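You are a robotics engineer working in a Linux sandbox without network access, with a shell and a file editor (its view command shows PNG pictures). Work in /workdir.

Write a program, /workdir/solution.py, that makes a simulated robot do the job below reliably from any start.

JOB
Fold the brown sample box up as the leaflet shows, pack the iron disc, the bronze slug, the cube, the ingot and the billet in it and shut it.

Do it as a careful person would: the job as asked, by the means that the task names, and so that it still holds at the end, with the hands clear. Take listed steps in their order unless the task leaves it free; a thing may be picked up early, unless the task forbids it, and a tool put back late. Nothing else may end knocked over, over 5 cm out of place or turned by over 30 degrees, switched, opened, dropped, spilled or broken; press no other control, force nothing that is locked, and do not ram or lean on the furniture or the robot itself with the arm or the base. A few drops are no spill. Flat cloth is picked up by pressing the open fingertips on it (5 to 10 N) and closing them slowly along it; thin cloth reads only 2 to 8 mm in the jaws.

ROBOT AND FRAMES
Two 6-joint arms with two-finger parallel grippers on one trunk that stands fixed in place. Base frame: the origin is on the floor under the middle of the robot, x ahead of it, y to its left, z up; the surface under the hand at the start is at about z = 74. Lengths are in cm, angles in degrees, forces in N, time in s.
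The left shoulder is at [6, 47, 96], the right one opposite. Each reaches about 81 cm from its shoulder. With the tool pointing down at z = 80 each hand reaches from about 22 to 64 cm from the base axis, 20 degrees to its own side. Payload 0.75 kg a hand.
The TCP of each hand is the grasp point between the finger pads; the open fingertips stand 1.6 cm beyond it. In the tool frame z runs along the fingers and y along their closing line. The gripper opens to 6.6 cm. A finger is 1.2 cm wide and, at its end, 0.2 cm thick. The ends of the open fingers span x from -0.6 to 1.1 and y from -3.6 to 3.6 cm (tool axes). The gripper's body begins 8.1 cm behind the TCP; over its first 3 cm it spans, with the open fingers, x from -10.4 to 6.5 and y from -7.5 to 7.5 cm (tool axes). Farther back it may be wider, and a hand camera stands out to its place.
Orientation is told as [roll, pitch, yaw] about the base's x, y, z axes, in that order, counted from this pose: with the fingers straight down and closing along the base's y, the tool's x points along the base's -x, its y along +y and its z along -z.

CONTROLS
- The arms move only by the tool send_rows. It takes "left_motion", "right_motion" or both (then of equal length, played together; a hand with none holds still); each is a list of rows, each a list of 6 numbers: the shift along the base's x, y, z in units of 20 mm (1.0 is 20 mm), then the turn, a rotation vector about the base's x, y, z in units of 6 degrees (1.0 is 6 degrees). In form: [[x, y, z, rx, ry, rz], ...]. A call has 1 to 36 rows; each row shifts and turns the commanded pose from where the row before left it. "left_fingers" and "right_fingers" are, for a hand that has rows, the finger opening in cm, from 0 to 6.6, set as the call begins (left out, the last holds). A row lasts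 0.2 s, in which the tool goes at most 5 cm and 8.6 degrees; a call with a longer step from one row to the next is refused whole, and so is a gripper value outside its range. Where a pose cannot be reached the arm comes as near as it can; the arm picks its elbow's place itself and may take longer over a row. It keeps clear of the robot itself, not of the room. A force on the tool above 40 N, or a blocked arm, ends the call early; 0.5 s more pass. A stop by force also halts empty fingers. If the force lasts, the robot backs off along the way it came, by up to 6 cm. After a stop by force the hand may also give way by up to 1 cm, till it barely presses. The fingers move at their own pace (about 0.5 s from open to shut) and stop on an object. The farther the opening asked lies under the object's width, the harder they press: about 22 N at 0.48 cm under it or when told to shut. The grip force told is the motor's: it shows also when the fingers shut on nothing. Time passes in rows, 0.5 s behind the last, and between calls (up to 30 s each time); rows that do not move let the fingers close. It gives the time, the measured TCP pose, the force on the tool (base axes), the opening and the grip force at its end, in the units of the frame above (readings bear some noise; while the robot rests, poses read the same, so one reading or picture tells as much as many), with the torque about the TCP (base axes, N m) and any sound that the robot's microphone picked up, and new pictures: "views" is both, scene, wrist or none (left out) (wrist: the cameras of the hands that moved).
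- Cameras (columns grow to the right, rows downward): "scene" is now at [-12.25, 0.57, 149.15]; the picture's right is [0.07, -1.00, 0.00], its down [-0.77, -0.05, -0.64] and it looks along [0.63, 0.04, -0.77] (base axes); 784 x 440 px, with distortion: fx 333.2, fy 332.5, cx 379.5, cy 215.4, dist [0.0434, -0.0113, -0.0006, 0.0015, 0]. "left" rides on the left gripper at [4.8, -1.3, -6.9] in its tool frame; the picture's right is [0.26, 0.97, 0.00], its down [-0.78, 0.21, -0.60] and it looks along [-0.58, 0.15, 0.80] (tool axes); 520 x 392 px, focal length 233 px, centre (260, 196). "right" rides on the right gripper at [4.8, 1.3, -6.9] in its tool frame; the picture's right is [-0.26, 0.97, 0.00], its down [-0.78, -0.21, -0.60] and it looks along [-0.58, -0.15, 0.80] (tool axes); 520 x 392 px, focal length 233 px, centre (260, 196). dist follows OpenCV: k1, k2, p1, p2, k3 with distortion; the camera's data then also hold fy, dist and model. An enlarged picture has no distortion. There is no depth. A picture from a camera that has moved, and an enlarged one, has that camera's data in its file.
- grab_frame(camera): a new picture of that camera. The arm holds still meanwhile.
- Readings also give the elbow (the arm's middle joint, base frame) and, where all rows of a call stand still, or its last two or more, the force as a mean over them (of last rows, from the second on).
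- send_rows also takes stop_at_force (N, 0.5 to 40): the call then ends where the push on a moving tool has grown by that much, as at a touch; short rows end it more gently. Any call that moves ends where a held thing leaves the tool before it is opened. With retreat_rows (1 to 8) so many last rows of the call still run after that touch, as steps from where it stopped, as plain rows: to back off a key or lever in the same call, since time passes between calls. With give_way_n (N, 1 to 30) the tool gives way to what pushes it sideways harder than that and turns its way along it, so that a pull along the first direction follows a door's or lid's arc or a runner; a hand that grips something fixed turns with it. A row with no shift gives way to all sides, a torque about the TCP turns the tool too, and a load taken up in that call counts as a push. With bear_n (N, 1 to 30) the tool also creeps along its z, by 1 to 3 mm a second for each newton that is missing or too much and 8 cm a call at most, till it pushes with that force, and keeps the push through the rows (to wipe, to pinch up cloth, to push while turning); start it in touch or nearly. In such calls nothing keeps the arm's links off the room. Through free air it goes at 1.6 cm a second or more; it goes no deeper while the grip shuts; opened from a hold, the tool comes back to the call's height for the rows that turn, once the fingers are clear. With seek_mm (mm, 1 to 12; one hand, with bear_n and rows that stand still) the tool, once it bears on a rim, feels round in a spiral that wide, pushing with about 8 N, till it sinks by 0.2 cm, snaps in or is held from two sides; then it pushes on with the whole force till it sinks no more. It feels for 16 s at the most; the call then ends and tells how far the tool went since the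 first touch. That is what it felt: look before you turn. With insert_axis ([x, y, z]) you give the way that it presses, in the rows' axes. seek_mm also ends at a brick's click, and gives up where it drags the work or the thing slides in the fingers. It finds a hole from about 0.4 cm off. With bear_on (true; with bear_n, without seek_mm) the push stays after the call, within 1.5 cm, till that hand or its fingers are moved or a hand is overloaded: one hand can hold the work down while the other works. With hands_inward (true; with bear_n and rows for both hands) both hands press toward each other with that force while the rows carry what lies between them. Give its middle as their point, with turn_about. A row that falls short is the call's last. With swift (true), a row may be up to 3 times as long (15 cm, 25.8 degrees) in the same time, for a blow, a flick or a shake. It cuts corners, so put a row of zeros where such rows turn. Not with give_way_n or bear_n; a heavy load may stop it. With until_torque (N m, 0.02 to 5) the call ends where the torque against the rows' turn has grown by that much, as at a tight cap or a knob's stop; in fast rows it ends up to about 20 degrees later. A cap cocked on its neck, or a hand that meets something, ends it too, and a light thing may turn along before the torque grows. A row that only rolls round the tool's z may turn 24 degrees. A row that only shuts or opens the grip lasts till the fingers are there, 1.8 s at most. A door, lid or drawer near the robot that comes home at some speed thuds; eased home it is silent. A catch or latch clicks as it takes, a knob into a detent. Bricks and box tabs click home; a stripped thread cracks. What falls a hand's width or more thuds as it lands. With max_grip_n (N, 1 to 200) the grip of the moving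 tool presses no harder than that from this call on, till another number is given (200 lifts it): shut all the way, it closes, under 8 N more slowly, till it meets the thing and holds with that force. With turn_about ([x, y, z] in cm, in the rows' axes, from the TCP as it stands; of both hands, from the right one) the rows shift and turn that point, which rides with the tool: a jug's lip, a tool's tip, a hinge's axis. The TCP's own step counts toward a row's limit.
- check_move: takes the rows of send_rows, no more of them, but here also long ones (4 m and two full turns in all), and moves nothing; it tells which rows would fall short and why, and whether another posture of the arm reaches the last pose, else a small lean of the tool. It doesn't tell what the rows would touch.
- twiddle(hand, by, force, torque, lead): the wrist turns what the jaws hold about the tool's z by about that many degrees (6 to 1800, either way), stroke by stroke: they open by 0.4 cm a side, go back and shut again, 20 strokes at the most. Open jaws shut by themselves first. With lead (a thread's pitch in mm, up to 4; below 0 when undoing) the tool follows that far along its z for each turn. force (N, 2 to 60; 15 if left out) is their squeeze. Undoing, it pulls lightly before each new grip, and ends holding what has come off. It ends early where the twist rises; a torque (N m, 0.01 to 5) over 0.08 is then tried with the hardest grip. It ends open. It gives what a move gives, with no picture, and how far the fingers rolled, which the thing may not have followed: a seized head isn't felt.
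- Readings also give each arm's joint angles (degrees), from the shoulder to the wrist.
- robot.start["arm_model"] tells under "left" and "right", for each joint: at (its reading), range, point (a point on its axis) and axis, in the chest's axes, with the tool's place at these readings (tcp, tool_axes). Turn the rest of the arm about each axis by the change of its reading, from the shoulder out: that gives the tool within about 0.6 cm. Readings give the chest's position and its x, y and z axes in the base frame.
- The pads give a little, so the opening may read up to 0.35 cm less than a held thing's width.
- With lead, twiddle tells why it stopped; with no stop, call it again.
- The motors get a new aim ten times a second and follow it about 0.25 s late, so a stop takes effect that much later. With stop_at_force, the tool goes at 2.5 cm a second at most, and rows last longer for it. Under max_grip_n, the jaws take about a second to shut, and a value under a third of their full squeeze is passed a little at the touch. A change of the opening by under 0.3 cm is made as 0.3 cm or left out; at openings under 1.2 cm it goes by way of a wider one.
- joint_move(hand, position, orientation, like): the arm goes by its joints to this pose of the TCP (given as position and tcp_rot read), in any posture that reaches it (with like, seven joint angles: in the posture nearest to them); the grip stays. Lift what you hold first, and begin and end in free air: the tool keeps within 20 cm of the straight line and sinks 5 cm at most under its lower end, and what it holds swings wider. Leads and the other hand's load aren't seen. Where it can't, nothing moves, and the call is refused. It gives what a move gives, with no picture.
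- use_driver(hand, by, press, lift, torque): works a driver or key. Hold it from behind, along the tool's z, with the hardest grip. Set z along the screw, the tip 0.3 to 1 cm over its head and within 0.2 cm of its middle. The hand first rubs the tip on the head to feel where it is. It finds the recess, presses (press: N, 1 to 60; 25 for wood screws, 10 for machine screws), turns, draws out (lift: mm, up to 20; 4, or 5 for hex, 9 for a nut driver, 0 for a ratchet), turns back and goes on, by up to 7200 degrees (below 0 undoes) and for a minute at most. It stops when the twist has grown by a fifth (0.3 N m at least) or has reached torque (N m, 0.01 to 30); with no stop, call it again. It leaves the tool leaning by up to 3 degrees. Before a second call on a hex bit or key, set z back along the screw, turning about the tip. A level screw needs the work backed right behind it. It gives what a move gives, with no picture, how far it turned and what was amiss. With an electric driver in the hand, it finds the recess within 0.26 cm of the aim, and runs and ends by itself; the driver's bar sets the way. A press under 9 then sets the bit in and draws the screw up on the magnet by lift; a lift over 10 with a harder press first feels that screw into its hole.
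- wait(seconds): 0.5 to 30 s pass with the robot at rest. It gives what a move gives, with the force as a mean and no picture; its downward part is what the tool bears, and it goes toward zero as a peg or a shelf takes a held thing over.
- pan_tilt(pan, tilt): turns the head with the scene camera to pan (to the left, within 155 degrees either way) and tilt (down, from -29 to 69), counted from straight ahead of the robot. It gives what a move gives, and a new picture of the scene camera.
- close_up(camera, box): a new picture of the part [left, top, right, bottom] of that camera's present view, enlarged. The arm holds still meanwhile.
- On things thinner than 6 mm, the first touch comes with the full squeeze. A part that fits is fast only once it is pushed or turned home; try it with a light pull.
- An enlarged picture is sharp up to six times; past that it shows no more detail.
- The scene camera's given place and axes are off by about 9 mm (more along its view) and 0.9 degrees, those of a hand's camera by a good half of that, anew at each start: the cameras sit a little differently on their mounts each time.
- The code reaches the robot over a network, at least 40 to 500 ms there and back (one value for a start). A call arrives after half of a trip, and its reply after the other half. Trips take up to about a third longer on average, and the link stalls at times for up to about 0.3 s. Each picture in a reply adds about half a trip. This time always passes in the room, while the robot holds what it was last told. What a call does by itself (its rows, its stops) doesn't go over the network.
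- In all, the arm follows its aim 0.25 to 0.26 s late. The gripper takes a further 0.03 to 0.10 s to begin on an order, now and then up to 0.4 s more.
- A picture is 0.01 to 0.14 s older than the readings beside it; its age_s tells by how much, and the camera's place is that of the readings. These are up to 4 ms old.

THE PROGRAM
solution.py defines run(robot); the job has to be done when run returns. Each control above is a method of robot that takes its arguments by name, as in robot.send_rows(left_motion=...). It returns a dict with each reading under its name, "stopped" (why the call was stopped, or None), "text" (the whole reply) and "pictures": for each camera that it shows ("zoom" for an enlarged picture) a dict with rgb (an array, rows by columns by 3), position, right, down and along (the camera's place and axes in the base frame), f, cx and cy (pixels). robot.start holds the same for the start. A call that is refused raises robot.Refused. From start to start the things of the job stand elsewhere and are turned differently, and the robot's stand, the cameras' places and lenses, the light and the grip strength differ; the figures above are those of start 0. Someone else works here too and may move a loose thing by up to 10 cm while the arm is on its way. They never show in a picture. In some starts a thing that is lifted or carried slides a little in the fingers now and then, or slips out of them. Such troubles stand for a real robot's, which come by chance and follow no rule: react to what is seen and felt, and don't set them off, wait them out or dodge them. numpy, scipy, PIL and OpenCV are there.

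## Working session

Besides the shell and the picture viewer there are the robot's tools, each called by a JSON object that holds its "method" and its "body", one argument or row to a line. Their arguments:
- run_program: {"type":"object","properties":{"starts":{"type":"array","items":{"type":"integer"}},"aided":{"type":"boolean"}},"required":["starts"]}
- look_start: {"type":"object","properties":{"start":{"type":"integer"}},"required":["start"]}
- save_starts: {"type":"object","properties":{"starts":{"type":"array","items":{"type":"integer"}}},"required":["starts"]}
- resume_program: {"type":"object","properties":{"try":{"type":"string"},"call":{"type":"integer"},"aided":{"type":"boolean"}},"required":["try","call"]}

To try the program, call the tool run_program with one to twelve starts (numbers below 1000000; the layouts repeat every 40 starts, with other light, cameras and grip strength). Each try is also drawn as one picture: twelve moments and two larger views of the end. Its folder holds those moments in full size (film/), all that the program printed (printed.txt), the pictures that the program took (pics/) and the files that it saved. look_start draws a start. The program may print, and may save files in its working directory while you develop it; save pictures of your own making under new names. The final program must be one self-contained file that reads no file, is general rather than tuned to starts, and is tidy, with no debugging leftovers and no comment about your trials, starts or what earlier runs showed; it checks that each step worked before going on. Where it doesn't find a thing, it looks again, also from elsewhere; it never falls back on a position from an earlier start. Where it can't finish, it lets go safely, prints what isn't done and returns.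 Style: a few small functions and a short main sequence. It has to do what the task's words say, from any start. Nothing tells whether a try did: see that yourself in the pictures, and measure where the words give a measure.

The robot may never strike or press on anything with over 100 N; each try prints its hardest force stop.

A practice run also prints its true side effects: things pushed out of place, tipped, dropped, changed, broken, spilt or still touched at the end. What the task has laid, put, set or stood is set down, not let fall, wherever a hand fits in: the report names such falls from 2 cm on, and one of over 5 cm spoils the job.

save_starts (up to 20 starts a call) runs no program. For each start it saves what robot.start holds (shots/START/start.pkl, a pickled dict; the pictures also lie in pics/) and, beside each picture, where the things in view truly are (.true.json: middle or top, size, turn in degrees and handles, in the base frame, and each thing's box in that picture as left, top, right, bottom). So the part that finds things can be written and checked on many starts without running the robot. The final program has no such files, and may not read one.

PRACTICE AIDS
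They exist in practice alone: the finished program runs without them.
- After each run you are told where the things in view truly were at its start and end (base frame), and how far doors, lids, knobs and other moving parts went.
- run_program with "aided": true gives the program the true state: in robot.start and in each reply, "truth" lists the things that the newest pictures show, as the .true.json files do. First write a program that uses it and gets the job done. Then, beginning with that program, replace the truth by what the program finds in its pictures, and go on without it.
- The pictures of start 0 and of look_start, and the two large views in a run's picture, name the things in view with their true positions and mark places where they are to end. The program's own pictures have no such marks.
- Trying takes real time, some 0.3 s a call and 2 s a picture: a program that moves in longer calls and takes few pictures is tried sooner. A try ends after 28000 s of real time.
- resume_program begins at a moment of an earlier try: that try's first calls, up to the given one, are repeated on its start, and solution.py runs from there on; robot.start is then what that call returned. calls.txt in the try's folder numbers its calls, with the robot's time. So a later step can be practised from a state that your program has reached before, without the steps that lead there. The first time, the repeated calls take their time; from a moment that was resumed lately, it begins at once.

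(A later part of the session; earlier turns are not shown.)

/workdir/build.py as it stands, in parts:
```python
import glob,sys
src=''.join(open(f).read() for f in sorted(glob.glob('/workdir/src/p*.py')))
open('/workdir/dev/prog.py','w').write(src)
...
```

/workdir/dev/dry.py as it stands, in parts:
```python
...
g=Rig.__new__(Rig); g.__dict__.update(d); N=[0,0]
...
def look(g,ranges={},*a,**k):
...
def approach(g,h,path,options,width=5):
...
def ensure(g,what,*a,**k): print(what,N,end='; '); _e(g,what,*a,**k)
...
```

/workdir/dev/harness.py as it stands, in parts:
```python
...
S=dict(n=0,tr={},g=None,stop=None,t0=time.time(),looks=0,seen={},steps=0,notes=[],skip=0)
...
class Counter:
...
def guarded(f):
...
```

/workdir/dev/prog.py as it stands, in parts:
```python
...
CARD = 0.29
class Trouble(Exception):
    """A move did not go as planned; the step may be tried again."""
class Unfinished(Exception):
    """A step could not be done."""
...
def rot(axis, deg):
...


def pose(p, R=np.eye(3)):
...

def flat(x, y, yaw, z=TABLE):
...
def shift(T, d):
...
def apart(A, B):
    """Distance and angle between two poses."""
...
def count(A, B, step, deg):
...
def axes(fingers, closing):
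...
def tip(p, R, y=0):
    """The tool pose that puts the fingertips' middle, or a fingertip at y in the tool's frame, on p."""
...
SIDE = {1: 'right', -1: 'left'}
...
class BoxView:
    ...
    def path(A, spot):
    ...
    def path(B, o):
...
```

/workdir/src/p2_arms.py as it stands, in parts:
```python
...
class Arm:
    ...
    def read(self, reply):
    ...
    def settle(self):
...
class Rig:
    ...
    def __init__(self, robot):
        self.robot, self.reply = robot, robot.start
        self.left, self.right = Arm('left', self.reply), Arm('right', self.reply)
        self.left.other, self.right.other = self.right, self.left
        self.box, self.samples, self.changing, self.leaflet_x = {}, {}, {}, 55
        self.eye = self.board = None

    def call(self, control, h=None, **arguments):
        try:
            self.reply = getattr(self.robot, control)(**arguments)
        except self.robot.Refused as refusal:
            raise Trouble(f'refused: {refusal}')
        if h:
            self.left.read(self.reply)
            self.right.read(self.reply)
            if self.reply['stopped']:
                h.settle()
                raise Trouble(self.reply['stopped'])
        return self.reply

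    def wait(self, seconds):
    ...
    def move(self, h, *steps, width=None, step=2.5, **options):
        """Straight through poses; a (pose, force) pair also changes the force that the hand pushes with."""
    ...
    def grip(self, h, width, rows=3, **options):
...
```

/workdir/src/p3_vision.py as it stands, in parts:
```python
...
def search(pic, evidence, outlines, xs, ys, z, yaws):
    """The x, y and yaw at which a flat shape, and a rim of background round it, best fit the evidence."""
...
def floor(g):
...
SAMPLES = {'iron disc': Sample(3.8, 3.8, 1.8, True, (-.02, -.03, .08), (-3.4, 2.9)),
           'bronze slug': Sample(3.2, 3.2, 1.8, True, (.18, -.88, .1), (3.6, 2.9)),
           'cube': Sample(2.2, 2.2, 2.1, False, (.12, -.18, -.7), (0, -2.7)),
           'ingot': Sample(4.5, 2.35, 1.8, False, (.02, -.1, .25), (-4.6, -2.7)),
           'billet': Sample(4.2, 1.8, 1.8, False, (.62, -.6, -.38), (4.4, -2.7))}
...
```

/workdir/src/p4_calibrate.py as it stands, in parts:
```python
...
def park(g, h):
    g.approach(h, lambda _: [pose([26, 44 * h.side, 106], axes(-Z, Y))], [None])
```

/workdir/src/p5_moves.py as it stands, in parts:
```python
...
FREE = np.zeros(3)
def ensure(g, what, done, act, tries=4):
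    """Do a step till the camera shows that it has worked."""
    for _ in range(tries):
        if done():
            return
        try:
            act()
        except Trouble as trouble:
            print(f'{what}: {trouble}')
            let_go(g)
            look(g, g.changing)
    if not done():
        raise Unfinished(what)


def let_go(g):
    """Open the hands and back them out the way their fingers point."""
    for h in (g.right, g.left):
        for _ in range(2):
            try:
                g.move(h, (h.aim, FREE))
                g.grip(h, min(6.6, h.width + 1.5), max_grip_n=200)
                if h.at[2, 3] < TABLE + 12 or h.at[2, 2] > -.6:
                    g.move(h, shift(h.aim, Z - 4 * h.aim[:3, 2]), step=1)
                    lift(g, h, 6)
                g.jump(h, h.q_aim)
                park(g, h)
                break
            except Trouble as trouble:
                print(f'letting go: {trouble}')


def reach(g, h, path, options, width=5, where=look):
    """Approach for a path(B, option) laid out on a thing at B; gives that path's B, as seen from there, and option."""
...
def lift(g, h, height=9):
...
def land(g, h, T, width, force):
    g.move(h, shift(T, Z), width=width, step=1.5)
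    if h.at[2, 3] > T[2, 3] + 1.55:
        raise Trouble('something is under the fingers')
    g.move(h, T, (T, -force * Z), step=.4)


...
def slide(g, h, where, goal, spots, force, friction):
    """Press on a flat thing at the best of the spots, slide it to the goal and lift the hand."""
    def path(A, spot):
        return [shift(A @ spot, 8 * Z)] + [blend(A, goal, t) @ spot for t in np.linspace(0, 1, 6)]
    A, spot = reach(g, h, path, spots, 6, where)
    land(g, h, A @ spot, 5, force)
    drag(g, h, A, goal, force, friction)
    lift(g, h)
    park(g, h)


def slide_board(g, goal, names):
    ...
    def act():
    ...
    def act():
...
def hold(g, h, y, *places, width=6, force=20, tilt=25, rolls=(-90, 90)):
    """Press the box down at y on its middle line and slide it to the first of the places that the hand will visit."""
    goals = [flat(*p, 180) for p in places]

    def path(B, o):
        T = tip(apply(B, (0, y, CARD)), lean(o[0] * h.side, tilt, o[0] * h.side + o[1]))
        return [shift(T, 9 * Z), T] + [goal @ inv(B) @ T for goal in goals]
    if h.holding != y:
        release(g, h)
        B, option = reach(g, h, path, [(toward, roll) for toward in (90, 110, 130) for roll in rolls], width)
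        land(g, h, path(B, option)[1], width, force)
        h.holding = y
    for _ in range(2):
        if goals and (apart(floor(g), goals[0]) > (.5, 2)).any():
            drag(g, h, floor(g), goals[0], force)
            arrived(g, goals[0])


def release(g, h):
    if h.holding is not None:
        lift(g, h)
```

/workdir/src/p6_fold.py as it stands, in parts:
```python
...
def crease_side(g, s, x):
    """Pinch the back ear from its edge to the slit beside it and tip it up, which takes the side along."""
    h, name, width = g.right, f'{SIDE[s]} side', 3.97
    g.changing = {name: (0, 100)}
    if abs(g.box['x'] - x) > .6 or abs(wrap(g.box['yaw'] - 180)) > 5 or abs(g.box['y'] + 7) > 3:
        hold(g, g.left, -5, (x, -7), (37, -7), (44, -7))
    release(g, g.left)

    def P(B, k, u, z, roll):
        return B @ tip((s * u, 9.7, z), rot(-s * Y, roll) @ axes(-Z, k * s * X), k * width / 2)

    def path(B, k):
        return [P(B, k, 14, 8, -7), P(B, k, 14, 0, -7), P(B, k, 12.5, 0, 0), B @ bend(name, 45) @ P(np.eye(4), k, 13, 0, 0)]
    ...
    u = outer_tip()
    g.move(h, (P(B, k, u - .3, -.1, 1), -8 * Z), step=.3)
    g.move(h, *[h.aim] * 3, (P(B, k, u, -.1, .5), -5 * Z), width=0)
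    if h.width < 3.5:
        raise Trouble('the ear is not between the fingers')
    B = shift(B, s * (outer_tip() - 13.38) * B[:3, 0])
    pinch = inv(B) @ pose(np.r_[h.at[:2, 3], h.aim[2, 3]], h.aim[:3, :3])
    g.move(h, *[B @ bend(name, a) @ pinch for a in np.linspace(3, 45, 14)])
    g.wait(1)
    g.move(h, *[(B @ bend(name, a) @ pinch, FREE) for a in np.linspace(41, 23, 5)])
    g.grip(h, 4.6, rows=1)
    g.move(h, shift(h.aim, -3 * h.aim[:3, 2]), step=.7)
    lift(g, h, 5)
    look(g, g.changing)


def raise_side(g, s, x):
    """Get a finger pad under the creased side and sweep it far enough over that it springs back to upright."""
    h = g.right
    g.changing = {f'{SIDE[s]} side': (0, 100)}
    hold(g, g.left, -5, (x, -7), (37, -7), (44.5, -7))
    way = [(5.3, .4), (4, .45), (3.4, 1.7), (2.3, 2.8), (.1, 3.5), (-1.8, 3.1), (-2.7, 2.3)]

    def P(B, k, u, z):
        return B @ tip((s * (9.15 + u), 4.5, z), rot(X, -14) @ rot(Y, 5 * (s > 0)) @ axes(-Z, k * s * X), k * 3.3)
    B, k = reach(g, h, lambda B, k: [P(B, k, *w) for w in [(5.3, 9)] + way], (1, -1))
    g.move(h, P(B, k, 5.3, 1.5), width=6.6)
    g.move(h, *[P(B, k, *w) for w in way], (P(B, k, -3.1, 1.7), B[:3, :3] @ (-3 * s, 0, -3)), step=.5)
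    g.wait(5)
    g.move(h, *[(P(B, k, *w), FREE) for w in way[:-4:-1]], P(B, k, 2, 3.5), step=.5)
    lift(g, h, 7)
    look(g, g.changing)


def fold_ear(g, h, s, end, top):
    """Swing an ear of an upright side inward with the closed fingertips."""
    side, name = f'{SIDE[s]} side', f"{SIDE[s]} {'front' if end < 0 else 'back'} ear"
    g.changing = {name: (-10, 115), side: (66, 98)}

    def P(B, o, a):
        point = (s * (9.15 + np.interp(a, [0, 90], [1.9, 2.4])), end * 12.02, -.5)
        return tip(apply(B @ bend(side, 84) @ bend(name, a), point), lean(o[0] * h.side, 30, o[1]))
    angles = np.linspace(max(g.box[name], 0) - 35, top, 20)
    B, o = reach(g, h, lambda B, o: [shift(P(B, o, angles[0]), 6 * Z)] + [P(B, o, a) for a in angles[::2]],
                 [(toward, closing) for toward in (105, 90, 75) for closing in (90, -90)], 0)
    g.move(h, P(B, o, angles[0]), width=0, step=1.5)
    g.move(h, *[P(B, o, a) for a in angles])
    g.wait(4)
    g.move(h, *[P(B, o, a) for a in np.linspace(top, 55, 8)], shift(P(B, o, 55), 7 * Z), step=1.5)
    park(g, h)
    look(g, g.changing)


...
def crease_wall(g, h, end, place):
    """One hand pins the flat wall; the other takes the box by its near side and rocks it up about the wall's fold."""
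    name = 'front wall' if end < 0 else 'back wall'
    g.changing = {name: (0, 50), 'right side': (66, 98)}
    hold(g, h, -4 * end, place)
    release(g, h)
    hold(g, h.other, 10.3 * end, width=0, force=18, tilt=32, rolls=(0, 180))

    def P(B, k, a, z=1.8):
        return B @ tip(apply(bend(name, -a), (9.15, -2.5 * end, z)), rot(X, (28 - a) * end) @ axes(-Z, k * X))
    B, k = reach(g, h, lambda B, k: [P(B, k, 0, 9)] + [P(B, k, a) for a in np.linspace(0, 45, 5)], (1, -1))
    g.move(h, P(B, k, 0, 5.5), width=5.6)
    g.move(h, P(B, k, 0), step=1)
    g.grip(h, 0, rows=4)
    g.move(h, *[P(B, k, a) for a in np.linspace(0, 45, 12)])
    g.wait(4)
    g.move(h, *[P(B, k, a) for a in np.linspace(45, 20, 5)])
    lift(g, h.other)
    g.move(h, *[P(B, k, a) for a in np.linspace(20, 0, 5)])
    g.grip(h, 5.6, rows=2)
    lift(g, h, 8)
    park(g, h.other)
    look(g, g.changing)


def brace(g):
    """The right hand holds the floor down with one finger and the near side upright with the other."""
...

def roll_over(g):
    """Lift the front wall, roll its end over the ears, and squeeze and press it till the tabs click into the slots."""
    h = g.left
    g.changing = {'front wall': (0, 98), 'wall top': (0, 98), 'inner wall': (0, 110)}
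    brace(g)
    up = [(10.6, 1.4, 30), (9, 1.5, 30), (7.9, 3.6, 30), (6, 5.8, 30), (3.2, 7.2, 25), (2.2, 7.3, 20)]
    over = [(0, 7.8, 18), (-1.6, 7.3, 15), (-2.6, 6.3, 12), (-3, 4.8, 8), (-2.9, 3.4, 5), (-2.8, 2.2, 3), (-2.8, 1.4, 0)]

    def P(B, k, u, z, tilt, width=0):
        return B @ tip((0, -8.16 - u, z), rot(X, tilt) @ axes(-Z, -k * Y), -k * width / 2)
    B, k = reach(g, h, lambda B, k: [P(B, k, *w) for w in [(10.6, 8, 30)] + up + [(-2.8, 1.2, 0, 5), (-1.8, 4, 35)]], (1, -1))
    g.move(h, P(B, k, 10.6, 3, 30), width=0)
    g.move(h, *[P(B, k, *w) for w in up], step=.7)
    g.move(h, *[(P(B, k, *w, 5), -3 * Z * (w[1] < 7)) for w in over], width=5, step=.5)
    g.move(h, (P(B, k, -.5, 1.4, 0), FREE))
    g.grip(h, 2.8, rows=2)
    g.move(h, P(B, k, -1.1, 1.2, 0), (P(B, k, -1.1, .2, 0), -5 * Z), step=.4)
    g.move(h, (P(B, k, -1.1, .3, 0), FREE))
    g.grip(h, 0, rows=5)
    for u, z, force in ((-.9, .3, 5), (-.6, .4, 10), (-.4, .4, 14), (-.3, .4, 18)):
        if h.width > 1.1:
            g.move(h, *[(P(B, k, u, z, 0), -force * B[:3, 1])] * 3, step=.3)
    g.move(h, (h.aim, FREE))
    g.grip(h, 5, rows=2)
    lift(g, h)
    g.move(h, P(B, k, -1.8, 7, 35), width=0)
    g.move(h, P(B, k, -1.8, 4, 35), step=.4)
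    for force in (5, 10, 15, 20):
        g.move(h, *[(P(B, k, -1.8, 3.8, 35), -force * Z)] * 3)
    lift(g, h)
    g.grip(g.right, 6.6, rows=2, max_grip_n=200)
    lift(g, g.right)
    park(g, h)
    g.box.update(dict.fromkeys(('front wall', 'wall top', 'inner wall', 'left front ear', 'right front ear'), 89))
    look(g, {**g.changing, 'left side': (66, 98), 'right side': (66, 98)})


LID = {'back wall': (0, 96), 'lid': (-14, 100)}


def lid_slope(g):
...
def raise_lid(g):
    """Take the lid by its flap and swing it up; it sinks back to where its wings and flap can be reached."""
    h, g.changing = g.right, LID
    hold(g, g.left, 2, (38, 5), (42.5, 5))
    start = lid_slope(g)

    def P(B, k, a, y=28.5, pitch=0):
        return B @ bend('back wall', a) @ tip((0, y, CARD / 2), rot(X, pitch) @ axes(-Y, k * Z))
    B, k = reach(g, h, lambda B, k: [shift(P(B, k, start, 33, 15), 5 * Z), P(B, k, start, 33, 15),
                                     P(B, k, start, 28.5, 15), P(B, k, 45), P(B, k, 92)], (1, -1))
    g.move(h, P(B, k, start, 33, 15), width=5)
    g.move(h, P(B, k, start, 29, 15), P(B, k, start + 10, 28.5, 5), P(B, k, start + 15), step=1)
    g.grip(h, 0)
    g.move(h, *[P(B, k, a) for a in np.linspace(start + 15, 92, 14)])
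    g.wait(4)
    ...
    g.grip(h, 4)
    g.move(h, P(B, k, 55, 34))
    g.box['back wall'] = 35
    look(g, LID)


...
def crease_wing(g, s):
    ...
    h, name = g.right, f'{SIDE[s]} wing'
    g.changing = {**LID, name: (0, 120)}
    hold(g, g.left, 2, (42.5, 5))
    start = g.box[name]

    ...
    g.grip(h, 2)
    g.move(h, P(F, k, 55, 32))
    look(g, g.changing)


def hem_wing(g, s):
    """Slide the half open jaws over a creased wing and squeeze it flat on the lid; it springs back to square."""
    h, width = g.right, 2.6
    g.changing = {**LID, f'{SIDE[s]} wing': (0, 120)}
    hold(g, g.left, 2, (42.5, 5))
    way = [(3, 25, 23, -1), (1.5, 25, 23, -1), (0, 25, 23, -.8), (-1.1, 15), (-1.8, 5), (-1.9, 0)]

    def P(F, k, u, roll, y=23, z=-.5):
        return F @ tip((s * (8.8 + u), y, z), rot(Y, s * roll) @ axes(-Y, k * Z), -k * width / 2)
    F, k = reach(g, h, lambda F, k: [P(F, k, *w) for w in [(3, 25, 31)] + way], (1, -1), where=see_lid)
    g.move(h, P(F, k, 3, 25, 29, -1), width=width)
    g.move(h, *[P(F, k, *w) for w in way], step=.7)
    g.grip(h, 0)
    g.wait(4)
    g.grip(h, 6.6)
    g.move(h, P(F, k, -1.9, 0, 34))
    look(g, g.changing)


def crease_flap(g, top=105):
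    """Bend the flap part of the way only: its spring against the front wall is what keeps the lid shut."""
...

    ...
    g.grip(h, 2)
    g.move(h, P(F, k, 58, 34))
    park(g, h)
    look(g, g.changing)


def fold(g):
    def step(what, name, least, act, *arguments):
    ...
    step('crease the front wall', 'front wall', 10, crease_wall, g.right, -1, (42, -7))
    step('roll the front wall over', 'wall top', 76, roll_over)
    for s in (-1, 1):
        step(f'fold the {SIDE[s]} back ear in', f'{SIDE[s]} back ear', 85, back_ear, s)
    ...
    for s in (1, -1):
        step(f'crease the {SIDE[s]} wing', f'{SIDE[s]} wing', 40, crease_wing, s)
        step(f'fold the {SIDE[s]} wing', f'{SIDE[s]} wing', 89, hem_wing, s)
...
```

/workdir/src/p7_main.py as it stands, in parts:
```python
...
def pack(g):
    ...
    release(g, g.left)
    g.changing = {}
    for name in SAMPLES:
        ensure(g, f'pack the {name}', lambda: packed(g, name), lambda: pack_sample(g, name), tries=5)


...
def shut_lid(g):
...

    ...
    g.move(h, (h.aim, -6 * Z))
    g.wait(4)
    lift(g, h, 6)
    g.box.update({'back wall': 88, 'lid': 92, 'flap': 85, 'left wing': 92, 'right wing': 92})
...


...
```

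```bash
cd /workdir && python3 - <<'E'
import re
def sub(f,a,b,n=1):
    s=open(f).read(); assert s.count(a)>=1,(f,a); open(f,'w').write(s.replace(a,b) if n==0 else s.replace(a,b,n))
p2,p4,p5,p6,p7=['src/'+n for n in('p2_arms.py','p4_calibrate.py','p5_moves.py','p6_fold.py','p7_main.py')]
sub(p2,"""        self.eye = self.board = None
""","""        self.eye, self.board, self.clicks = None, None, 0
""")
sub(p2,"""        except self.robot.Refused as refusal:
            raise Trouble(f'refused: {refusal}')
        if h:
            self.left.read(self.reply)
            self.right.read(self.reply)
""","""        except self.robot.Refused as refusal:
            if h:
                h.settle()
            raise Trouble(f'refused: {refusal}')
        self.clicks += 'click' in self.reply['text']
        if h:
            self.left.read(self.reply)
            self.right.read(self.reply)
""")
sub(p4,"""    g.approach(h, lambda _: [pose([26, 44 * h.side, 106], axes(-Z, Y))], [None])
""","""    place = pose([26, 44 * h.side, 106], axes(-Z, Y))
    if (apart(h.at, place) > (3, 15)).any():
        g.approach(h, lambda _: [place], [None])
""")
sub(p5,'''    """Do a step till the camera shows that it has worked."""
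    for _ in range(tries):
        if done():
            return
        try:
            act()
        except Trouble as trouble:
            print(f'{what}: {trouble}')
            let_go(g)
            look(g, g.changing)
    if not done():
        raise Unfinished(what)


def let_go(g):
    """Open the hands and back them out the way their fingers point."""
    for h in (g.right, g.left):
        for _ in range(2):
''','''    """Do a step till the camera shows that it has worked."""
    for _ in range(tries):
        if done():
            return
        g.changing = {}
        try:
            act()
            for h in (g.right, g.left):
                if h.holding is None:
                    park(g, h)
        except Trouble as trouble:
            print(f'{what}: {trouble}')
            let_go(g)
        look(g, g.changing)
    if not done():
        raise Unfinished(what)


def let_go(g):
    """Open the hands, the working one first, and back them out the way their fingers point."""
    for h in sorted((g.right, g.left), key=lambda h: h.holding is not None):
        for _ in range(2):
''')
sub(p5,"""    if h.holding != y:
        release(g, h)
""","""    if h.holding != y:
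        if h.holding is not None:
            lift(g, h)
""")
sub(p5,"""    if h.holding is not None:
        lift(g, h)

""" if 0 else """def release(g, h):
    if h.holding is not None:
        lift(g, h)
""","""def release(g, h):
    if h.holding is not None:
        lift(g, h)
    park(g, h)
""")
sub(p6,"g.changing = {name: (0, 100)}","g.changing = {name: (-4, 42)}")
sub(p6,"""    lift(g, h, 5)
    look(g, g.changing)
""","""    lift(g, h, 5)
""")
sub(p6,"""    h = g.right
    g.changing = {f'{SIDE[s]} side': (0, 100)}
""","""    h, name = g.right, f'{SIDE[s]} side'
    g.changing = {name: (12, 100), f'{SIDE[s]} front ear': (-30, 10), f'{SIDE[s]} back ear': (-30, 10)}
    end = (-3, 1.9) if g.box[name] > 60 else (-2.8, 2.2)
""")
sub(p6,"(-1.8, 3.1), (-2.7, 2.3)]","(-1.8, 3.1), (-2.5, 2.5)]")
sub(p6,"(P(B, k, -3.1, 1.7), B[:3, :3] @ (-3 * s, 0, -3))","(P(B, k, *end), B[:3, :3] @ (-3 * s, 0, -3))")
sub(p6,"""    lift(g, h, 7)
    look(g, g.changing)
""","""    lift(g, h, 7)
""")
sub(p6,"np.linspace(max(g.box[name], 0) - 35, top, 20)","np.linspace(np.clip(g.box[name], -18, 0) - 35, top, 20)")
sub(p6,"""step=1.5)
    park(g, h)
    look(g, g.changing)
""","""step=1.5)
""")
sub(p6,"""    lift(g, h, 8)
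    park(g, h.other)
    look(g, g.changing)
""","""    lift(g, h, 8)
""")
s=open(p6).read()
a=s.index("def roll_over(g):"); b=s.index("LID = {")
s=s[:a]+'''def roll_over(g):
    """Lift the front wall, roll its end over the ears, and squeeze and press it till the tabs click into the slots."""
    h, g.clicks = g.left, 0
    g.changing = {'front wall': (0, 98), 'wall top': (0, 98), 'inner wall': (0, 110)}
    brace(g)
    up = [(10.6, 1.4, 30), (9, 1.5, 30), (7.9, 3.6, 30), (6, 5.8, 30), (3.2, 7.2, 25), (2.2, 7.3, 20)]
    over = [(0, 7.8, 18), (-1.6, 7.3, 15), (-2.6, 6.3, 12), (-3, 4.8, 8), (-2.9, 3.4, 5), (-2.8, 2.2, 3), (-2.8, 1.4, 0)]

    def P(B, k, u, z, tilt=0, width=0):
        return B @ tip((0, -8.16 - u, z), rot(X, tilt) @ axes(-Z, -k * Y), -k * width / 2)
    B, k = reach(g, h, lambda B, k: [P(B, k, *w) for w in [(10.6, 8, 30)] + up + [(-2.8, 1.2, 0, 5), (-1.8, 4, 35)]], (1, -1))
    outward = -B[:3, 1]
    g.move(h, P(B, k, 10.6, 3, 30), width=0)
    g.move(h, *[P(B, k, *w) for w in up], step=.7)
    g.move(h, *[(P(B, k, *w, 5), -3 * Z * (w[1] < 7)) for w in over], width=5, step=.5)
    g.move(h, (P(B, k, -.5, 1.4), FREE))
    g.grip(h, 2.8, rows=2)
    g.move(h, P(B, k, -1.1, 1.2), (P(B, k, -1.1, .2), -5 * Z), step=.4)
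    g.move(h, (P(B, k, -1.1, .3), FREE))
    g.grip(h, 0, rows=5)
    for u, z, force in ((-.9, .3, 5), (-.6, .4, 10), (-.4, .4, 14), (-.3, .4, 18)):
        if h.width > 1.1:
            g.move(h, *[(P(B, k, u, z), force * outward)] * 3, step=.3)
    for _ in range(3):
        if not g.clicks:
            g.move(h, (P(B, k, -.5, .4), FREE), width=1.5)
            g.move(h, P(B, k, -.5, 1.3), step=.3)
            g.move(h, *[(P(B, k, -.4, 1.3), 8 * outward)] * 5, width=0)
            g.move(h, *[(P(B, k, -.4, .7), 8 * outward - 18 * Z)] * 3, step=.15)
    g.move(h, (h.aim, FREE))
    g.grip(h, 5, rows=2)
    lift(g, h)
    g.move(h, P(B, k, -1.8, 7, 35), width=0)
    g.move(h, P(B, k, -1.8, 4, 35), step=.4)
    g.move(h, *[(P(B, k, -1.8, 3.8, 35), -20 * Z)] * 6)
    lift(g, h)
    g.grip(g.right, 6.6, rows=2, max_grip_n=200)
    g.move(g.right, (shift(g.right.aim, 1.2 * B[:3, 0]), -3 * Z))
    lift(g, g.right)
    if g.clicks:
        g.box.update(dict.fromkeys(('wall top', 'inner wall', 'left front ear', 'right front ear'), 89))
        g.changing = dict.fromkeys(('front wall', 'left side', 'right side'), (66, 98))


'''+s[b:]
open(p6,'w').write(s)
sub(p6,"""    g.box['back wall'] = 35
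    look(g, LID)
""","""    g.box['back wall'] = 35
""")
sub(p6,"g.changing = {**LID, name: (0, 120)}","g.changing = {**LID, name: (-5, 60)}")
sub(p6,"""    g.wait(1)
    g.move(h, *[P(F, k, a) for a in np.linspace(105, 55, 8)])""","""    g.wait(4)
    g.move(h, *[P(F, k, a) for a in np.linspace(105, 55, 8)])""")
sub(p6,"""    g.move(h, P(F, k, 55, 32))
    look(g, g.changing)
""","""    g.move(h, P(F, k, 55, 32))
""")
s=open(p6).read()
a=s.index("def hem_wing(g, s):"); b=s.index("def crease_flap")
s=s[:a]+'''def hem_wing(g, s):
    """Slide the half open jaws over a creased wing and squeeze it flat on the lid; it springs back to square."""
    h = g.right
    g.changing = {**LID, f'{SIDE[s]} wing': (20, 120)}
    hold(g, g.left, 2, (42.5, 5))
    wide, narrow = [(3, 25, -1.9, 3.6), (-.4, 25, -1.9, 3.6)], [(-.4, 25, -.9), (-1.1, 15), (-1.8, 5), (-1.9, 0)]

    def P(F, k, u, roll, z=-.5, width=2.6, y=23):
        return F @ tip((s * (8.8 + u), y, z), rot(Y, s * roll) @ axes(-Y, k * Z), -k * width / 2)
    F, k = reach(g, h, lambda F, k: [P(F, k, *wide[0], 31)] + [P(F, k, *w) for w in wide + narrow], (1, -1), where=see_lid)
    g.move(h, P(F, k, *wide[0], 29), width=3.6)
    g.move(h, *[P(F, k, *w) for w in wide], step=.7)
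    g.move(h, *[P(F, k, *w) for w in narrow], width=2.6, step=.3)
    g.grip(h, 0)
    g.wait(4)
    g.grip(h, 6.6)
    g.move(h, P(F, k, -1.9, 0, y=34))


'''+s[b:]
open(p6,'w').write(s)
sub(p6,"""    g.move(h, P(F, k, 58, 34))
    park(g, h)
    look(g, g.changing)
""","""    g.move(h, P(F, k, 58, 34))
""")
sub(p6,"""    step('roll the front wall over', 'wall top', 76, roll_over)
""","""    ensure(g, 'roll the front wall over', lambda: g.clicks and g.box['front wall'] > 82, lambda: roll_over(g))
""")
sub(p6,"f'{SIDE[s]} wing', 40, crease_wing","f'{SIDE[s]} wing', 25, crease_wing")
sub(p7,"""    lift(g, h)
    park(g, h)
    look(g, LID)
""","""    lift(g, h)
    g.changing = LID
""")
sub(p7,"""    park(g, h)
    look(g, LID)
""","")
sub(p7,"""    g.changing = {}
""","",0)
E
python3 build.py && python3 dev/dry.py 093_start18 | tail -40; cat dev/dry.py | head -40
```

```text
1358 lines
crease the left side [0, 0];    margin 7.1 right crease_side
   margin 7.1 right crease_side
   margin 7.1 right crease_side
   margin 7.1 right crease_side
"""kinematic dry run of the steps after calibration, with looks that report what is expected"""
import sys,pickle,os,time; sys.path.insert(0,'/workdir/dev'); os.chdir('/tmp')
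import prog
from prog import *
np.set_printoptions(precision=1,suppress=True,linewidth=200)
d,_=pickle.load(open(f'/workdir/runs/{sys.argv[1]}/ck/crease the left side.pkl','rb'))
g=Rig.__new__(Rig); g.__dict__.update(d); N=[0,0]
def call(g,control,h=None,**a):
    N[0]+=1
    if h:
        h.q,h.at=h.q_aim,h.aim; w=a.get(h.name+'_fingers')
        if w is not None: h.width=w if w>0 else {'crease_side':3.95,'pack_sample':4.}.get(sys._getframe(2).f_code.co_name if sys._getframe(2).f_code.co_name!='grip' else sys._getframe(3).f_code.co_name,.3)
        if control=='send_rows':
            rows=np.array(a[h.name+'_motion']); assert len(rows)<=36 and np.linalg.norm(rows[:,:3],axis=1).max()<2.5 and np.linalg.norm(rows[:,3:],axis=1).max()<8.6/6
    g.reply={'text':'heard: click','stopped':None,h.name+'_ft_force':[0,0,0]} if h else {'text':''}
    return g.reply
Rig.call=call
def look(g,ranges={},*a,**k):
    f=sys._getframe(1); n=f.f_code.co_name; L=f.f_locals; N[1]+=1; b=g.box
    if n=='crease_side': b[L['name']]=20
    if n=='raise_side': b[SIDE[L['s']]+' side']=83
    if n=='fold_ear': b[L['name']]=75 if L['end']<0 else 95
    if n=='crease_wall': b[L['name']]=17
    if n=='crease_wing': b[L['name']]=52
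    if n=='hem_wing': b[SIDE[L['s']]+' wing']=101
    if n=='crease_flap': b['flap']=54
    if n=='shove': b.update(x=37.5,y=L['y'])
    if n=='pack_sample' and 'held' in L: g.samples[L['name']]=floor(g)@flat(*SAMPLES[L['name']].place,0,CARD)
    return floor(g)
prog.look=look; prog.reach.__defaults__=tuple(look if callable(v) else v for v in prog.reach.__defaults__)
for n in SAMPLES: g.samples[n]=g.board@flat(*{'iron disc':(4,8.5),'bronze slug':(-4,4.2),'cube':(4,0),'ingot':(-4,-4.2),'billet':(4,-8.5)}[n],0,1)
prog.see_sample=lambda g,n,*a,**k:g.samples[n]; prog.see_board=lambda g:g.board
_a=Rig.approach
def approach(g,h,path,options,width=5):
    if len(options)>1:
        m=max(g.margin(h,path(o),width)[0] for o in options)
        if m<8: print('   margin',round(m,1),h.name,sys._getframe(2).f_code.co_name)
    return _a(g,h,path,options,width)
Rig.approach=approach
_e=prog.ensureTraceback (most recent call last):
  File "/workdir/dev/dry.py", line 43, in <module>
    prog.fold(g); prog.pack(g); prog.shut(g); prog.put_board_back(g,flat(41,8,86)); print('done',N)
    ~~~~~~~~~^^^
  File "/workdir/dev/prog.py", line 1236, in fold
    step(f'crease the {SIDE[s]} side', f'{SIDE[s]} side', 11, crease_side, s, x)
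    ~~~~^^^^^^^^^^^^^^^^^^^^^^^^^^^^^^^^^^^^^^^^^^^^^^^^^^^^^^^^^^^^^^^^^^^^^^^^
  File "/workdir/dev/prog.py", line 1234, in step
    ensure(g, what, lambda: g.box[name] >= least, lambda: act(g, *arguments))
    ~~~~~~^^^^^^^^^^^^^^^^^^^^^^^^^^^^^^^^^^^^^^^^^^^^^^^^^^^^^^^^^^^^^^^^^^^
  File "/workdir/dev/dry.py", line 41, in ensure
    def ensure(g,what,*a,**k): print(what,N,end='; '); _e(g,what,*a,**k)
                                                       ~~^^^^^^^^^^^^^^^
  File "/workdir/dev/prog.py", line 828, in ensure
    raise Unfinished(what)
prog.Unfinished: crease the left side
```

```bash
cd /workdir && cat > dev/ed.py <<'E'
F={n[1]:'/workdir/src/'+n for n in('p1_geometry.py','p2_arms.py','p3_vision.py','p4_calibrate.py','p5_moves.py','p6_fold.py','p7_main.py')}
def sub(k,a,b,n=1):
    f=F.get(str(k),k); s=open(f).read(); assert s.count(a)>=1,('missing',f,a)
    assert n==0 or s.count(a)==1,('ambiguous',f,a); open(f,'w').write(s.replace(a,b))
def func(k,name,new):
    """replace a top-level def (up to the next top-level statement)"""
    import re
    f=F[str(k)]; s=open(f).read(); a=s.index(f'\ndef {name}(')+1; m=re.search(r'\n\n\n(?=\S)|\n\n(?=#)',s[a:]); b=a+m.start() if m else len(s.rstrip('\n'))
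    open(f,'w').write(s[:a]+new.strip('\n')+s[b:])
E
python3 - <<'E'
import sys; sys.path.insert(0,'dev')
from ed import *
sub(6,"""    g.grip(g.right, 6.6, rows=2, max_grip_n=200)
    g.move(g.right, (shift(g.right.aim, 1.2 * B[:3, 0]), -3 * Z))
""","""    g.move(g.right, (g.right.aim, FREE))
    g.grip(g.right, 6.6, rows=2, max_grip_n=200)
""")
s=open('dev/dry.py').read()
a=s.index("def look(g"); b=s.index("prog.look=look")
s=s[:a]+'''def look(g,ranges={},*a,**k): N[1]+=1; return floor(g)
def after(name,effect):
    f=getattr(prog,name)
    def w(g,*a,**k): f(g,*a,**k); effect(g,*a)
    setattr(prog,name,w)
after('crease_side',lambda g,s,x:g.box.update({SIDE[s]+' side':20}))
after('raise_side',lambda g,s,x:g.box.update({SIDE[s]+' side':83}))
after('fold_ear',lambda g,h,s,end,top:g.box.update({SIDE[s]+(' front ear' if end<0 else ' back ear'):75 if end<0 else 95}))
after('crease_wall',lambda g,h,end,p:g.box.update({'front wall' if end<0 else 'back wall':17}))
after('roll_over',lambda g:g.box.update({'front wall':90}))
after('crease_wing',lambda g,s:g.box.update({SIDE[s]+' wing':52}))
after('hem_wing',lambda g,s:g.box.update({SIDE[s]+' wing':101}))
after('crease_flap',lambda g:g.box.update({'flap':54}))
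after('shove',lambda g,y:g.box.update(x=37.5,y=y))
after('pack_sample',lambda g,n:g.samples.update({n:floor(g)@flat(*SAMPLES[n].place,0,CARD)}))
g.clicks=0
'''+s[b:]
s=s.replace("    if h:\n        h.q,h.at","    g.clicks+=1\n    if h:\n        h.q,h.at")
open('dev/dry.py','w').write(s)
E
python3 build.py && python3 dev/dry.py 093_start18 2>&1| tail -30
cat > solution.py <<'E'
import sys; sys.path.insert(0,'/workdir/dev')
from harness import *
import prog
def run(robot):
    S['tries']=3
    guarded(lambda: prog.run(Counter(robot)))
E
```

```text
1358 lines
crease the left side [0, 0];    margin 7.1 right crease_side
raise the left side [14, 3];    margin 6.3 right raise_side
crease the right side [27, 9];    margin 6.2 right crease_side
raise the right side [46, 13]; fold the left front ear in [57, 18]; fold the right front ear in [71, 24]; crease the front wall [79, 28]; roll the front wall over [100, 33];    margin 5.8 left roll_over
fold the left back ear in [129, 38]; fold the right back ear in [140, 44];    margin 7.4 right fold_ear
crease the back wall [146, 47];    margin 6.1 left crease_wall
raise the back wall [172, 54];    margin 5.6 right raise_lid
crease the right wing [187, 60]; fold the right wing [199, 64]; crease the left wing [208, 67]; fold the left wing [218, 70]; fold the flap [227, 73]; pack the iron disc [247, 79]; pack the bronze slug [257, 83]; pack the cube [267, 87]; pack the ingot [277, 91]; pack the billet [287, 95]; push the box aside [297, 99]; shut the lid [304, 102]; put the board back [313, 106]; done [321, 107]
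```

{"method": "run_program", "body": {
  "starts": [0,3,6,18],
  "aided": true
}}

```text
start 0: the program ran to its end; ended at 929 s after 563 calls; force stops 1, the hardest at 44 N; side effects: samples tray was pushed out of place; bronze slug was let fall 4 cm into its place; picture: runs/095_start0/film.png
truly, at the start (base frame, cm): brown sample box middle [40.3, -19.9, 74.1], turned -179.0 degrees; iron disc middle [47.8, 10.4, 75.9], turned -101.0 degrees; brown sample box inside top [40.3, -20.1, 74.3], turned -179.0 degrees; bronze slug middle [43.4, 18.3, 75.9], turned -94.0 degrees; cube middle [39.4, 10.2, 76.0], turned -87.0 degrees; ingot middle [35.0, 18.1, 75.9], turned -80.0 degrees; billet middle [31.0, 10.0, 75.9], turned -73.0 degrees; round robin board middle [39.2, 14.2, 74.5], turned -89.0 degrees; brown sample box inner wall middle [40.1, -4.4, 74.1], turned to 0.0 degrees (shut 90.0, open 0.0); brown sample box right side middle [28.9, -20.1, 74.1], turned to 0.0 degrees (shut 90.0, open 0.0); brown sample box right front ear middle [28.7, -9.4, 74.1], turned to -0.0 degrees (shut 90.0, open 0.0); brown sample box wall top middle [40.1, -6.9, 74.1], turned to -0.0 degrees (shut 90.0, open 0.0); brown sample box front wall middle [40.1, -9.5, 74.1], turned to -0.0 degrees (shut 90.0, open 0.0); brown sample box right back ear middle [29.0, -30.5, 74.1], turned to 0.0 degrees (shut 90.0, open 0.0); brown sample box back wall middle [40.4, -30.4, 74.1], turned to -0.0 degrees (shut 90.0, open 0.0); brown sample box left side middle [51.7, -19.8, 74.1], turned to 0.0 degrees (shut 90.0, open 0.0)
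truly, at the end (base frame, cm): brown sample box middle [38.6, 4.6, 74.1], turned 178.0 degrees; iron disc middle [41.5, 2.1, 75.2], turned -12.0 degrees; brown sample box inside top [38.6, 4.4, 74.3], turned 178.0 degrees; bronze slug middle [41.0, 16.7, 75.4], turned -52.0 degrees; cube middle [42.0, 22.4, 76.0], turned -91.0 degrees; ingot middle [37.2, 30.1, 75.9], turned -79.0 degrees; billet middle [33.3, 21.9, 75.9], turned -72.0 degrees; brown sample box lid flap middle [37.7, -21.1, 85.5], turned to 55.9 degrees (shut 90.0, open 0.0); round robin board middle [41.4, 26.2, 74.5], turned -88.0 degrees; brown sample box right lid wing middle [29.6, -13.4, 81.7], turned to 100.8 degrees (shut 90.0, open 0.0); brown sample box lid middle [37.9, -14.3, 80.0], turned to -1.3 degrees (shut 90.0, open 0.0); brown sample box right front ear middle [32.6, 12.6, 76.4], turned to 89.6 degrees (shut 90.0, open 0.0); brown sample box wall top middle [38.9, 12.4, 78.6], turned to 92.3 degrees (shut 90.0, open 0.0); brown sample box left lid wing middle [46.3, -14.0, 81.7], turned to 101.2 degrees (shut 90.0, open 0.0); brown sample box front wall middle [38.9, 12.7, 76.4], turned to 89.4 degrees (shut 90.0, open 0.0)
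truly, parts that move: brown sample box inner wall turns from 90 (shut) to 0 (open) degrees: 0 at the start, 0 to 108.6 on the way, 86.8 at the end; brown sample box right side turns from 90 (shut) to 0 (open) degrees: 0 at the start, -0.1 to 142.8 on the way, 89.6 at the end; brown sample box right front ear turns from 90 (shut) to 0 (open) degrees: -0 at the start, -18.6 to 127.7 on the way, 89.6 at the end; brown sample box wall top turns from 90 (shut) to 0 (open) degrees: -0 at the start, -0 to 97.5 on the way, 92.3 at the end; brown sample box front wall turns from 90 (shut) to 0 (open) degrees: -0 at the start, -0 to 90.2 on the way, 89.4 at the end; brown sample box right back ear turns from 90 (shut) to 0 (open) degrees: 0 at the start, -18.6 to 158.6 on the way, 91.4 at the end; brown sample box back wall turns from 90 (shut) to 0 (open) degrees: -0 at the start, -1.4 to 82.1 on the way, 29.4 at the end; brown sample box left side turns from 90 (shut) to 0 (open) degrees: 0 at the start, -0.1 to 140.7 on the way, 89.6 at the end
#91 retry lay the blank out; #184 retry raise the right side; #195 retry raise the right side; #511 pack the bronze slug: stopped in row 12 (left hand): the held thing left the tool; the commanded pose is now t; #522 retry pack the bronze slug; #531 pack the bronze slug: it is not in the fingers; #542 retry pack the bronze slug; #552 pack the bronze slug: stopped in row 4 (left hand): the force on the tool passed its limit at 44 N (the readin; #563 retry pack the bronze slug; #563 stopped | real 1689s

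start 3: the program ran to its end; ended at 800 s after 486 calls; force stops 0; side effects: samples tray was pushed out of place; picture: runs/095_start3/film.png
truly, at the start (base frame, cm): brown sample box middle [32.6, -16.5, 74.1], turned -147.0 degrees; iron disc middle [35.2, 9.7, 75.9], turned -151.0 degrees; brown sample box inside top [32.7, -16.6, 74.3], turned -147.0 degrees; bronze slug middle [38.4, 18.1, 75.9], turned -144.0 degrees; cube middle [29.7, 16.0, 76.0], turned -137.0 degrees; ingot middle [32.9, 24.4, 75.9], turned -130.0 degrees; billet middle [24.1, 22.3, 75.9], turned -123.0 degrees; brown sample box front wall middle [26.9, -7.7, 74.1], turned to -0.0 degrees (shut 90.0, open 0.0); brown sample box wall top middle [25.5, -5.5, 74.1], turned to -0.0 degrees (shut 90.0, open 0.0); brown sample box inner wall middle [24.2, -3.4, 74.1], turned to 0.0 degrees (shut 90.0, open 0.0); brown sample box left front ear middle [36.4, -1.3, 74.1], turned to -0.0 degrees (shut 90.0, open 0.0); round robin board middle [32.6, 18.7, 74.5], turned -139.0 degrees; brown sample box left side middle [42.2, -10.3, 74.1], turned to 0.0 degrees (shut 90.0, open 0.0); brown sample box right front ear middle [17.2, -13.6, 74.1], turned to -0.0 degrees (shut 90.0, open 0.0); brown sample box right side middle [23.0, -22.6, 74.1], turned to 0.0 degrees (shut 90.0, open 0.0); brown sample box back wall middle [38.2, -25.2, 74.1], turned to -0.0 degrees (shut 90.0, open 0.0)
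truly, at the end (base frame, cm): brown sample box middle [43.5, 5.6, 74.1], turned -178.0 degrees; iron disc middle [44.6, 24.3, 75.9], turned -145.0 degrees; brown sample box inside top [43.6, 5.5, 74.3], turned -178.0 degrees; bronze slug middle [47.1, 33.0, 75.9], turned -138.0 degrees; cube middle [38.5, 30.0, 76.0], turned -131.0 degrees; ingot middle [41.0, 38.7, 75.9], turned -124.0 degrees; billet middle [32.4, 35.8, 75.9], turned -117.0 degrees; brown sample box lid flap middle [44.4, -21.8, 83.9], turned to -1.4 degrees (shut 90.0, open 0.0); round robin board middle [41.2, 33.0, 74.5], turned -133.0 degrees; brown sample box right lid wing middle [35.5, -13.1, 81.3], turned to 93.6 degrees (shut 90.0, open 0.0); brown sample box lid middle [44.1, -13.4, 79.7], turned to -0.5 degrees (shut 90.0, open 0.0); brown sample box right front ear middle [37.0, 13.3, 76.4], turned to 89.6 degrees (shut 90.0, open 0.0); brown sample box wall top middle [43.3, 13.5, 78.6], turned to 90.9 degrees (shut 90.0, open 0.0)
truly, parts that move: brown sample box front wall turns from 90 (shut) to 0 (open) degrees: -0 at the start, -0 to 90.2 on the way, 89.3 at the end; brown sample box wall top turns from 90 (shut) to 0 (open) degrees: -0 at the start, -0 to 97.8 on the way, 90.9 at the end; brown sample box inner wall turns from 90 (shut) to 0 (open) degrees: 0 at the start, 0 to 108.8 on the way, 88.2 at the end; brown sample box left front ear turns from 90 (shut) to 0 (open) degrees: -0 at the start, -11.1 to 127.4 on the way, 89.6 at the end; brown sample box left side turns from 90 (shut) to 0 (open) degrees: 0 at the start, -0.8 to 139.8 on the way, 89.2 at the end; brown sample box right front ear turns from 90 (shut) to 0 (open) degrees: -0 at the start, -28.7 to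 128.9 on the way, 89.6 at the end; brown sample box right side turns from 90 (shut) to 0 (open) degrees: 0 at the start, 0 to 146.9 on the way, 89.6 at the end; brown sample box back wall turns from 90 (shut) to 0 (open) degrees: -0 at the start, -1.4 to 81.9 on the way, 27.2 at the end
#183 retry raise the right side; #441 fold the left wing: out of the right arm's reach; #452 retry fold the left wing; #458 fold the left wing: out of the right arm's reach; #469 retry fold the left wing; #475 fold the left wing: out of the right arm's reach; #486 retry fold the left wing; #486 stopped | real 1469s

start 6: the program ran to its end; ended at 303 s after 215 calls; force stops 0; side effects: samples tray was pushed out of place; sample box is still touched; sample box right side is still touched; picture: runs/095_start6/film.png
truly, at the start (base frame, cm): brown sample box middle [45.3, -25.9, 74.1], turned 130.0 degrees; iron disc middle [56.1, 12.7, 75.9], turned -25.0 degrees; brown sample box inside top [45.1, -26.0, 74.3], turned 130.0 degrees; bronze slug middle [47.3, 10.4, 75.9], turned -18.0 degrees; cube middle [54.1, 4.5, 76.0], turned -11.0 degrees; ingot middle [45.4, 2.2, 75.9], turned -4.0 degrees; billet middle [52.2, -3.7, 75.9], turned 3.0 degrees; brown sample box right back ear middle [30.0, -23.7, 74.1], turned to 0.0 degrees (shut 90.0, open 0.0); brown sample box right side middle [38.0, -17.1, 74.1], turned to 0.0 degrees (shut 90.0, open 0.0); brown sample box back wall middle [37.2, -32.5, 74.1], turned to -0.0 degrees (shut 90.0, open 0.0); brown sample box right lid wing middle [22.7, -31.0, 74.1], turned to 0.0 degrees (shut 90.0, open 0.0); round robin board middle [50.2, 5.3, 74.5], turned -13.0 degrees; brown sample box lid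 middle [29.6, -38.8, 74.1], turned to 0.0 degrees (shut 90.0, open 0.0); brown sample box right front ear middle [46.2, -10.3, 74.1], turned to -0.0 degrees (shut 90.0, open 0.0); brown sample box front wall middle [53.3, -19.2, 74.1], turned to -0.0 degrees (shut 90.0, open 0.0); brown sample box left back ear middle [44.5, -41.3, 74.1], turned to 0.0 degrees (shut 90.0, open 0.0)
truly, at the end (base frame, cm): brown sample box middle [43.5, -7.1, 74.1], turned 180.0 degrees; brown sample box inside top [43.5, -7.2, 74.3], turned 180.0 degrees; bronze slug middle [41.6, 36.1, 75.9], turned -17.0 degrees; cube middle [48.6, 30.4, 76.0], turned -10.0 degrees; ingot middle [39.9, 27.9, 75.9], turned -3.0 degrees; billet middle [46.9, 22.2, 75.9], turned 4.0 degrees; brown sample box front wall middle [43.5, 3.4, 74.2], turned to 0.2 degrees (shut 90.0, open 0.0); brown sample box wall top middle [43.5, 5.9, 74.2], turned to 0.0 degrees (shut 90.0, open 0.0); brown sample box right front ear middle [35.7, 3.6, 76.0], turned to -9.5 degrees (shut 90.0, open 0.0); brown sample box inner wall middle [43.5, 8.5, 74.2], turned to 0.0 degrees (shut 90.0, open 0.0); brown sample box right side middle [36.0, -7.1, 75.6], turned to 138.6 degrees (shut 90.0, open 0.0); brown sample box left front ear middle [53.0, 3.6, 76.4], turned to -0.7 degrees (shut 90.0, open 0.0); brown sample box left side middle [53.0, -7.1, 76.4], turned to 80.8 degrees (shut 90.0, open 0.0); brown sample box back wall middle [43.5, -17.5, 74.2], turned to 0.0 degrees (shut 90.0, open 0.0); brown sample box right back ear middle [35.7, -17.4, 75.9], turned to -9.5 degrees (shut 90.0, open 0.0); brown sample box left back ear middle [53.0, -17.4, 76.4], turned to -0.8 degrees (shut 90.0, open 0.0)
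truly, parts that move: brown sample box right back ear turns from 90 (shut) to 0 (open) degrees: 0 at the start, -9.9 to 0.2 on the way, -9.5 at the end; brown sample box right side turns from 90 (shut) to 0 (open) degrees: 0 at the start, -0.1 to 139.2 on the way, 138.6 at the end; brown sample box back wall turns from 90 (shut) to 0 (open) degrees: -0 at the start, -0.4 to -0 on the way, 0 at the end; brown sample box right lid wing turns from 90 (shut) to 0 (open) degrees: 0 at the start, 0 to 0 on the way, 0 at the end; brown sample box lid turns from 90 (shut) to 0 (open) degrees: 0 at the start, 0 to 0.3 on the way, 0.2 at the end; brown sample box right front ear turns from 90 (shut) to 0 (open) degrees: -0 at the start, -10 to 0.1 on the way, -9.5 at the end; brown sample box front wall turns from 90 (shut) to 0 (open) degrees: -0 at the start, -0 to 0.3 on the way, 0.2 at the end; brown sample box left back ear turns from 90 (shut) to 0 (open) degrees: 0 at the start, -13.4 to 0.3 on the way, -0.8 at the end
#91 retry lay the blank out; #184 retry raise the right side; #198 retry raise the right side; #215 retry raise the right side; #215 stopped | real 557s

start 18: the program ran to its end; ended at 1315 s after 629 calls; force stops 0; side effects: none; picture: runs/095_start18/film.png
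truly, at the start (base frame, cm): brown sample box middle [35.9, -24.2, 74.1], turned 161.0 degrees; iron disc middle [32.8, 13.0, 75.9], turned 74.0 degrees; brown sample box inside top [35.9, -24.4, 74.3], turned 161.0 degrees; bronze slug middle [36.5, 4.7, 75.9], turned 81.0 degrees; cube middle [41.2, 12.4, 76.0], turned 88.0 degrees; ingot middle [44.9, 4.2, 75.9], turned 95.0 degrees; billet middle [49.6, 11.9, 75.9], turned 102.0 degrees; brown sample box right side middle [25.1, -20.6, 74.1], turned to 0.0 degrees (shut 90.0, open 0.0); brown sample box right front ear middle [28.5, -10.4, 74.1], turned to -0.0 degrees (shut 90.0, open 0.0); brown sample box front wall middle [39.2, -14.3, 74.1], turned to -0.0 degrees (shut 90.0, open 0.0); brown sample box wall top middle [40.1, -11.9, 74.1], turned to -0.0 degrees (shut 90.0, open 0.0); brown sample box inner wall middle [40.9, -9.5, 74.1], turned to 0.0 degrees (shut 90.0, open 0.0); round robin board middle [41.0, 8.4, 74.5], turned 86.0 degrees; brown sample box right back ear middle [21.8, -30.4, 74.1], turned to 0.0 degrees (shut 90.0, open 0.0); brown sample box back wall middle [32.6, -34.1, 74.1], turned to -0.0 degrees (shut 90.0, open 0.0); brown sample box left side middle [46.7, -27.8, 74.1], turned to 0.0 degrees (shut 90.0, open 0.0)
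truly, at the end (base frame, cm): brown sample box middle [36.9, -18.1, 74.1], turned 180.0 degrees; iron disc middle [40.4, -20.9, 75.2], turned 167.0 degrees; brown sample box inside top [36.9, -18.3, 74.3], turned 180.0 degrees; bronze slug middle [33.2, -20.8, 75.2], turned 172.0 degrees; cube middle [36.8, -15.2, 75.3], turned -180.0 degrees; ingot middle [41.4, -15.1, 75.2], turned 90.0 degrees; billet middle [32.5, -15.2, 75.2], turned 90.0 degrees; brown sample box right back ear middle [30.3, -25.9, 76.4], turned to 89.4 degrees (shut 90.0, open 0.0); brown sample box back wall middle [36.9, -26.4, 76.4], turned to 87.3 degrees (shut 90.0, open 0.0); brown sample box right lid wing middle [28.5, -18.6, 76.7], turned to 100.7 degrees (shut 90.0, open 0.0); brown sample box left back ear middle [43.6, -25.9, 76.4], turned to 89.4 degrees (shut 90.0, open 0.0); brown sample box lid middle [36.9, -18.8, 78.4], turned to 94.3 degrees (shut 90.0, open 0.0); brown sample box right side middle [27.8, -18.1, 76.4], turned to 90.0 degrees (shut 90.0, open 0.0); brown sample box left lid wing middle [45.3, -18.6, 76.7], turned to 100.9 degrees (shut 90.0, open 0.0); brown sample box left side middle [46.1, -18.1, 76.4], turned to 89.4 degrees (shut 90.0, open 0.0)
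truly, parts that move: brown sample box right side turns from 90 (shut) to 0 (open) degrees: 0 at the start, 0 to 141.2 on the way, 90 at the end; brown sample box right front ear turns from 90 (shut) to 0 (open) degrees: -0 at the start, -14.1 to 127.9 on the way, 89.6 at the end; brown sample box front wall turns from 90 (shut) to 0 (open) degrees: -0 at the start, -0 to 89.9 on the way, 89.3 at the end; brown sample box wall top turns from 90 (shut) to 0 (open) degrees: -0 at the start, -0 to 97.6 on the way, 89.4 at the end; brown sample box inner wall turns from 90 (shut) to 0 (open) degrees: 0 at the start, 0 to 109.4 on the way, 89.7 at the end; brown sample box right back ear turns from 90 (shut) to 0 (open) degrees: 0 at the start, -14.1 to 157.1 on the way, 89.4 at the end; brown sample box back wall turns from 90 (shut) to 0 (open) degrees: -0 at the start, -1.4 to 87.3 on the way, 87.3 at the end; brown sample box left side turns from 90 (shut) to 0 (open) degrees: 0 at the start, -0.8 to 140.8 on the way, 89.4 at the end
#91 retry lay the blank out; #195 retry raise the right side; #206 retry raise the right side | real 2246s
```

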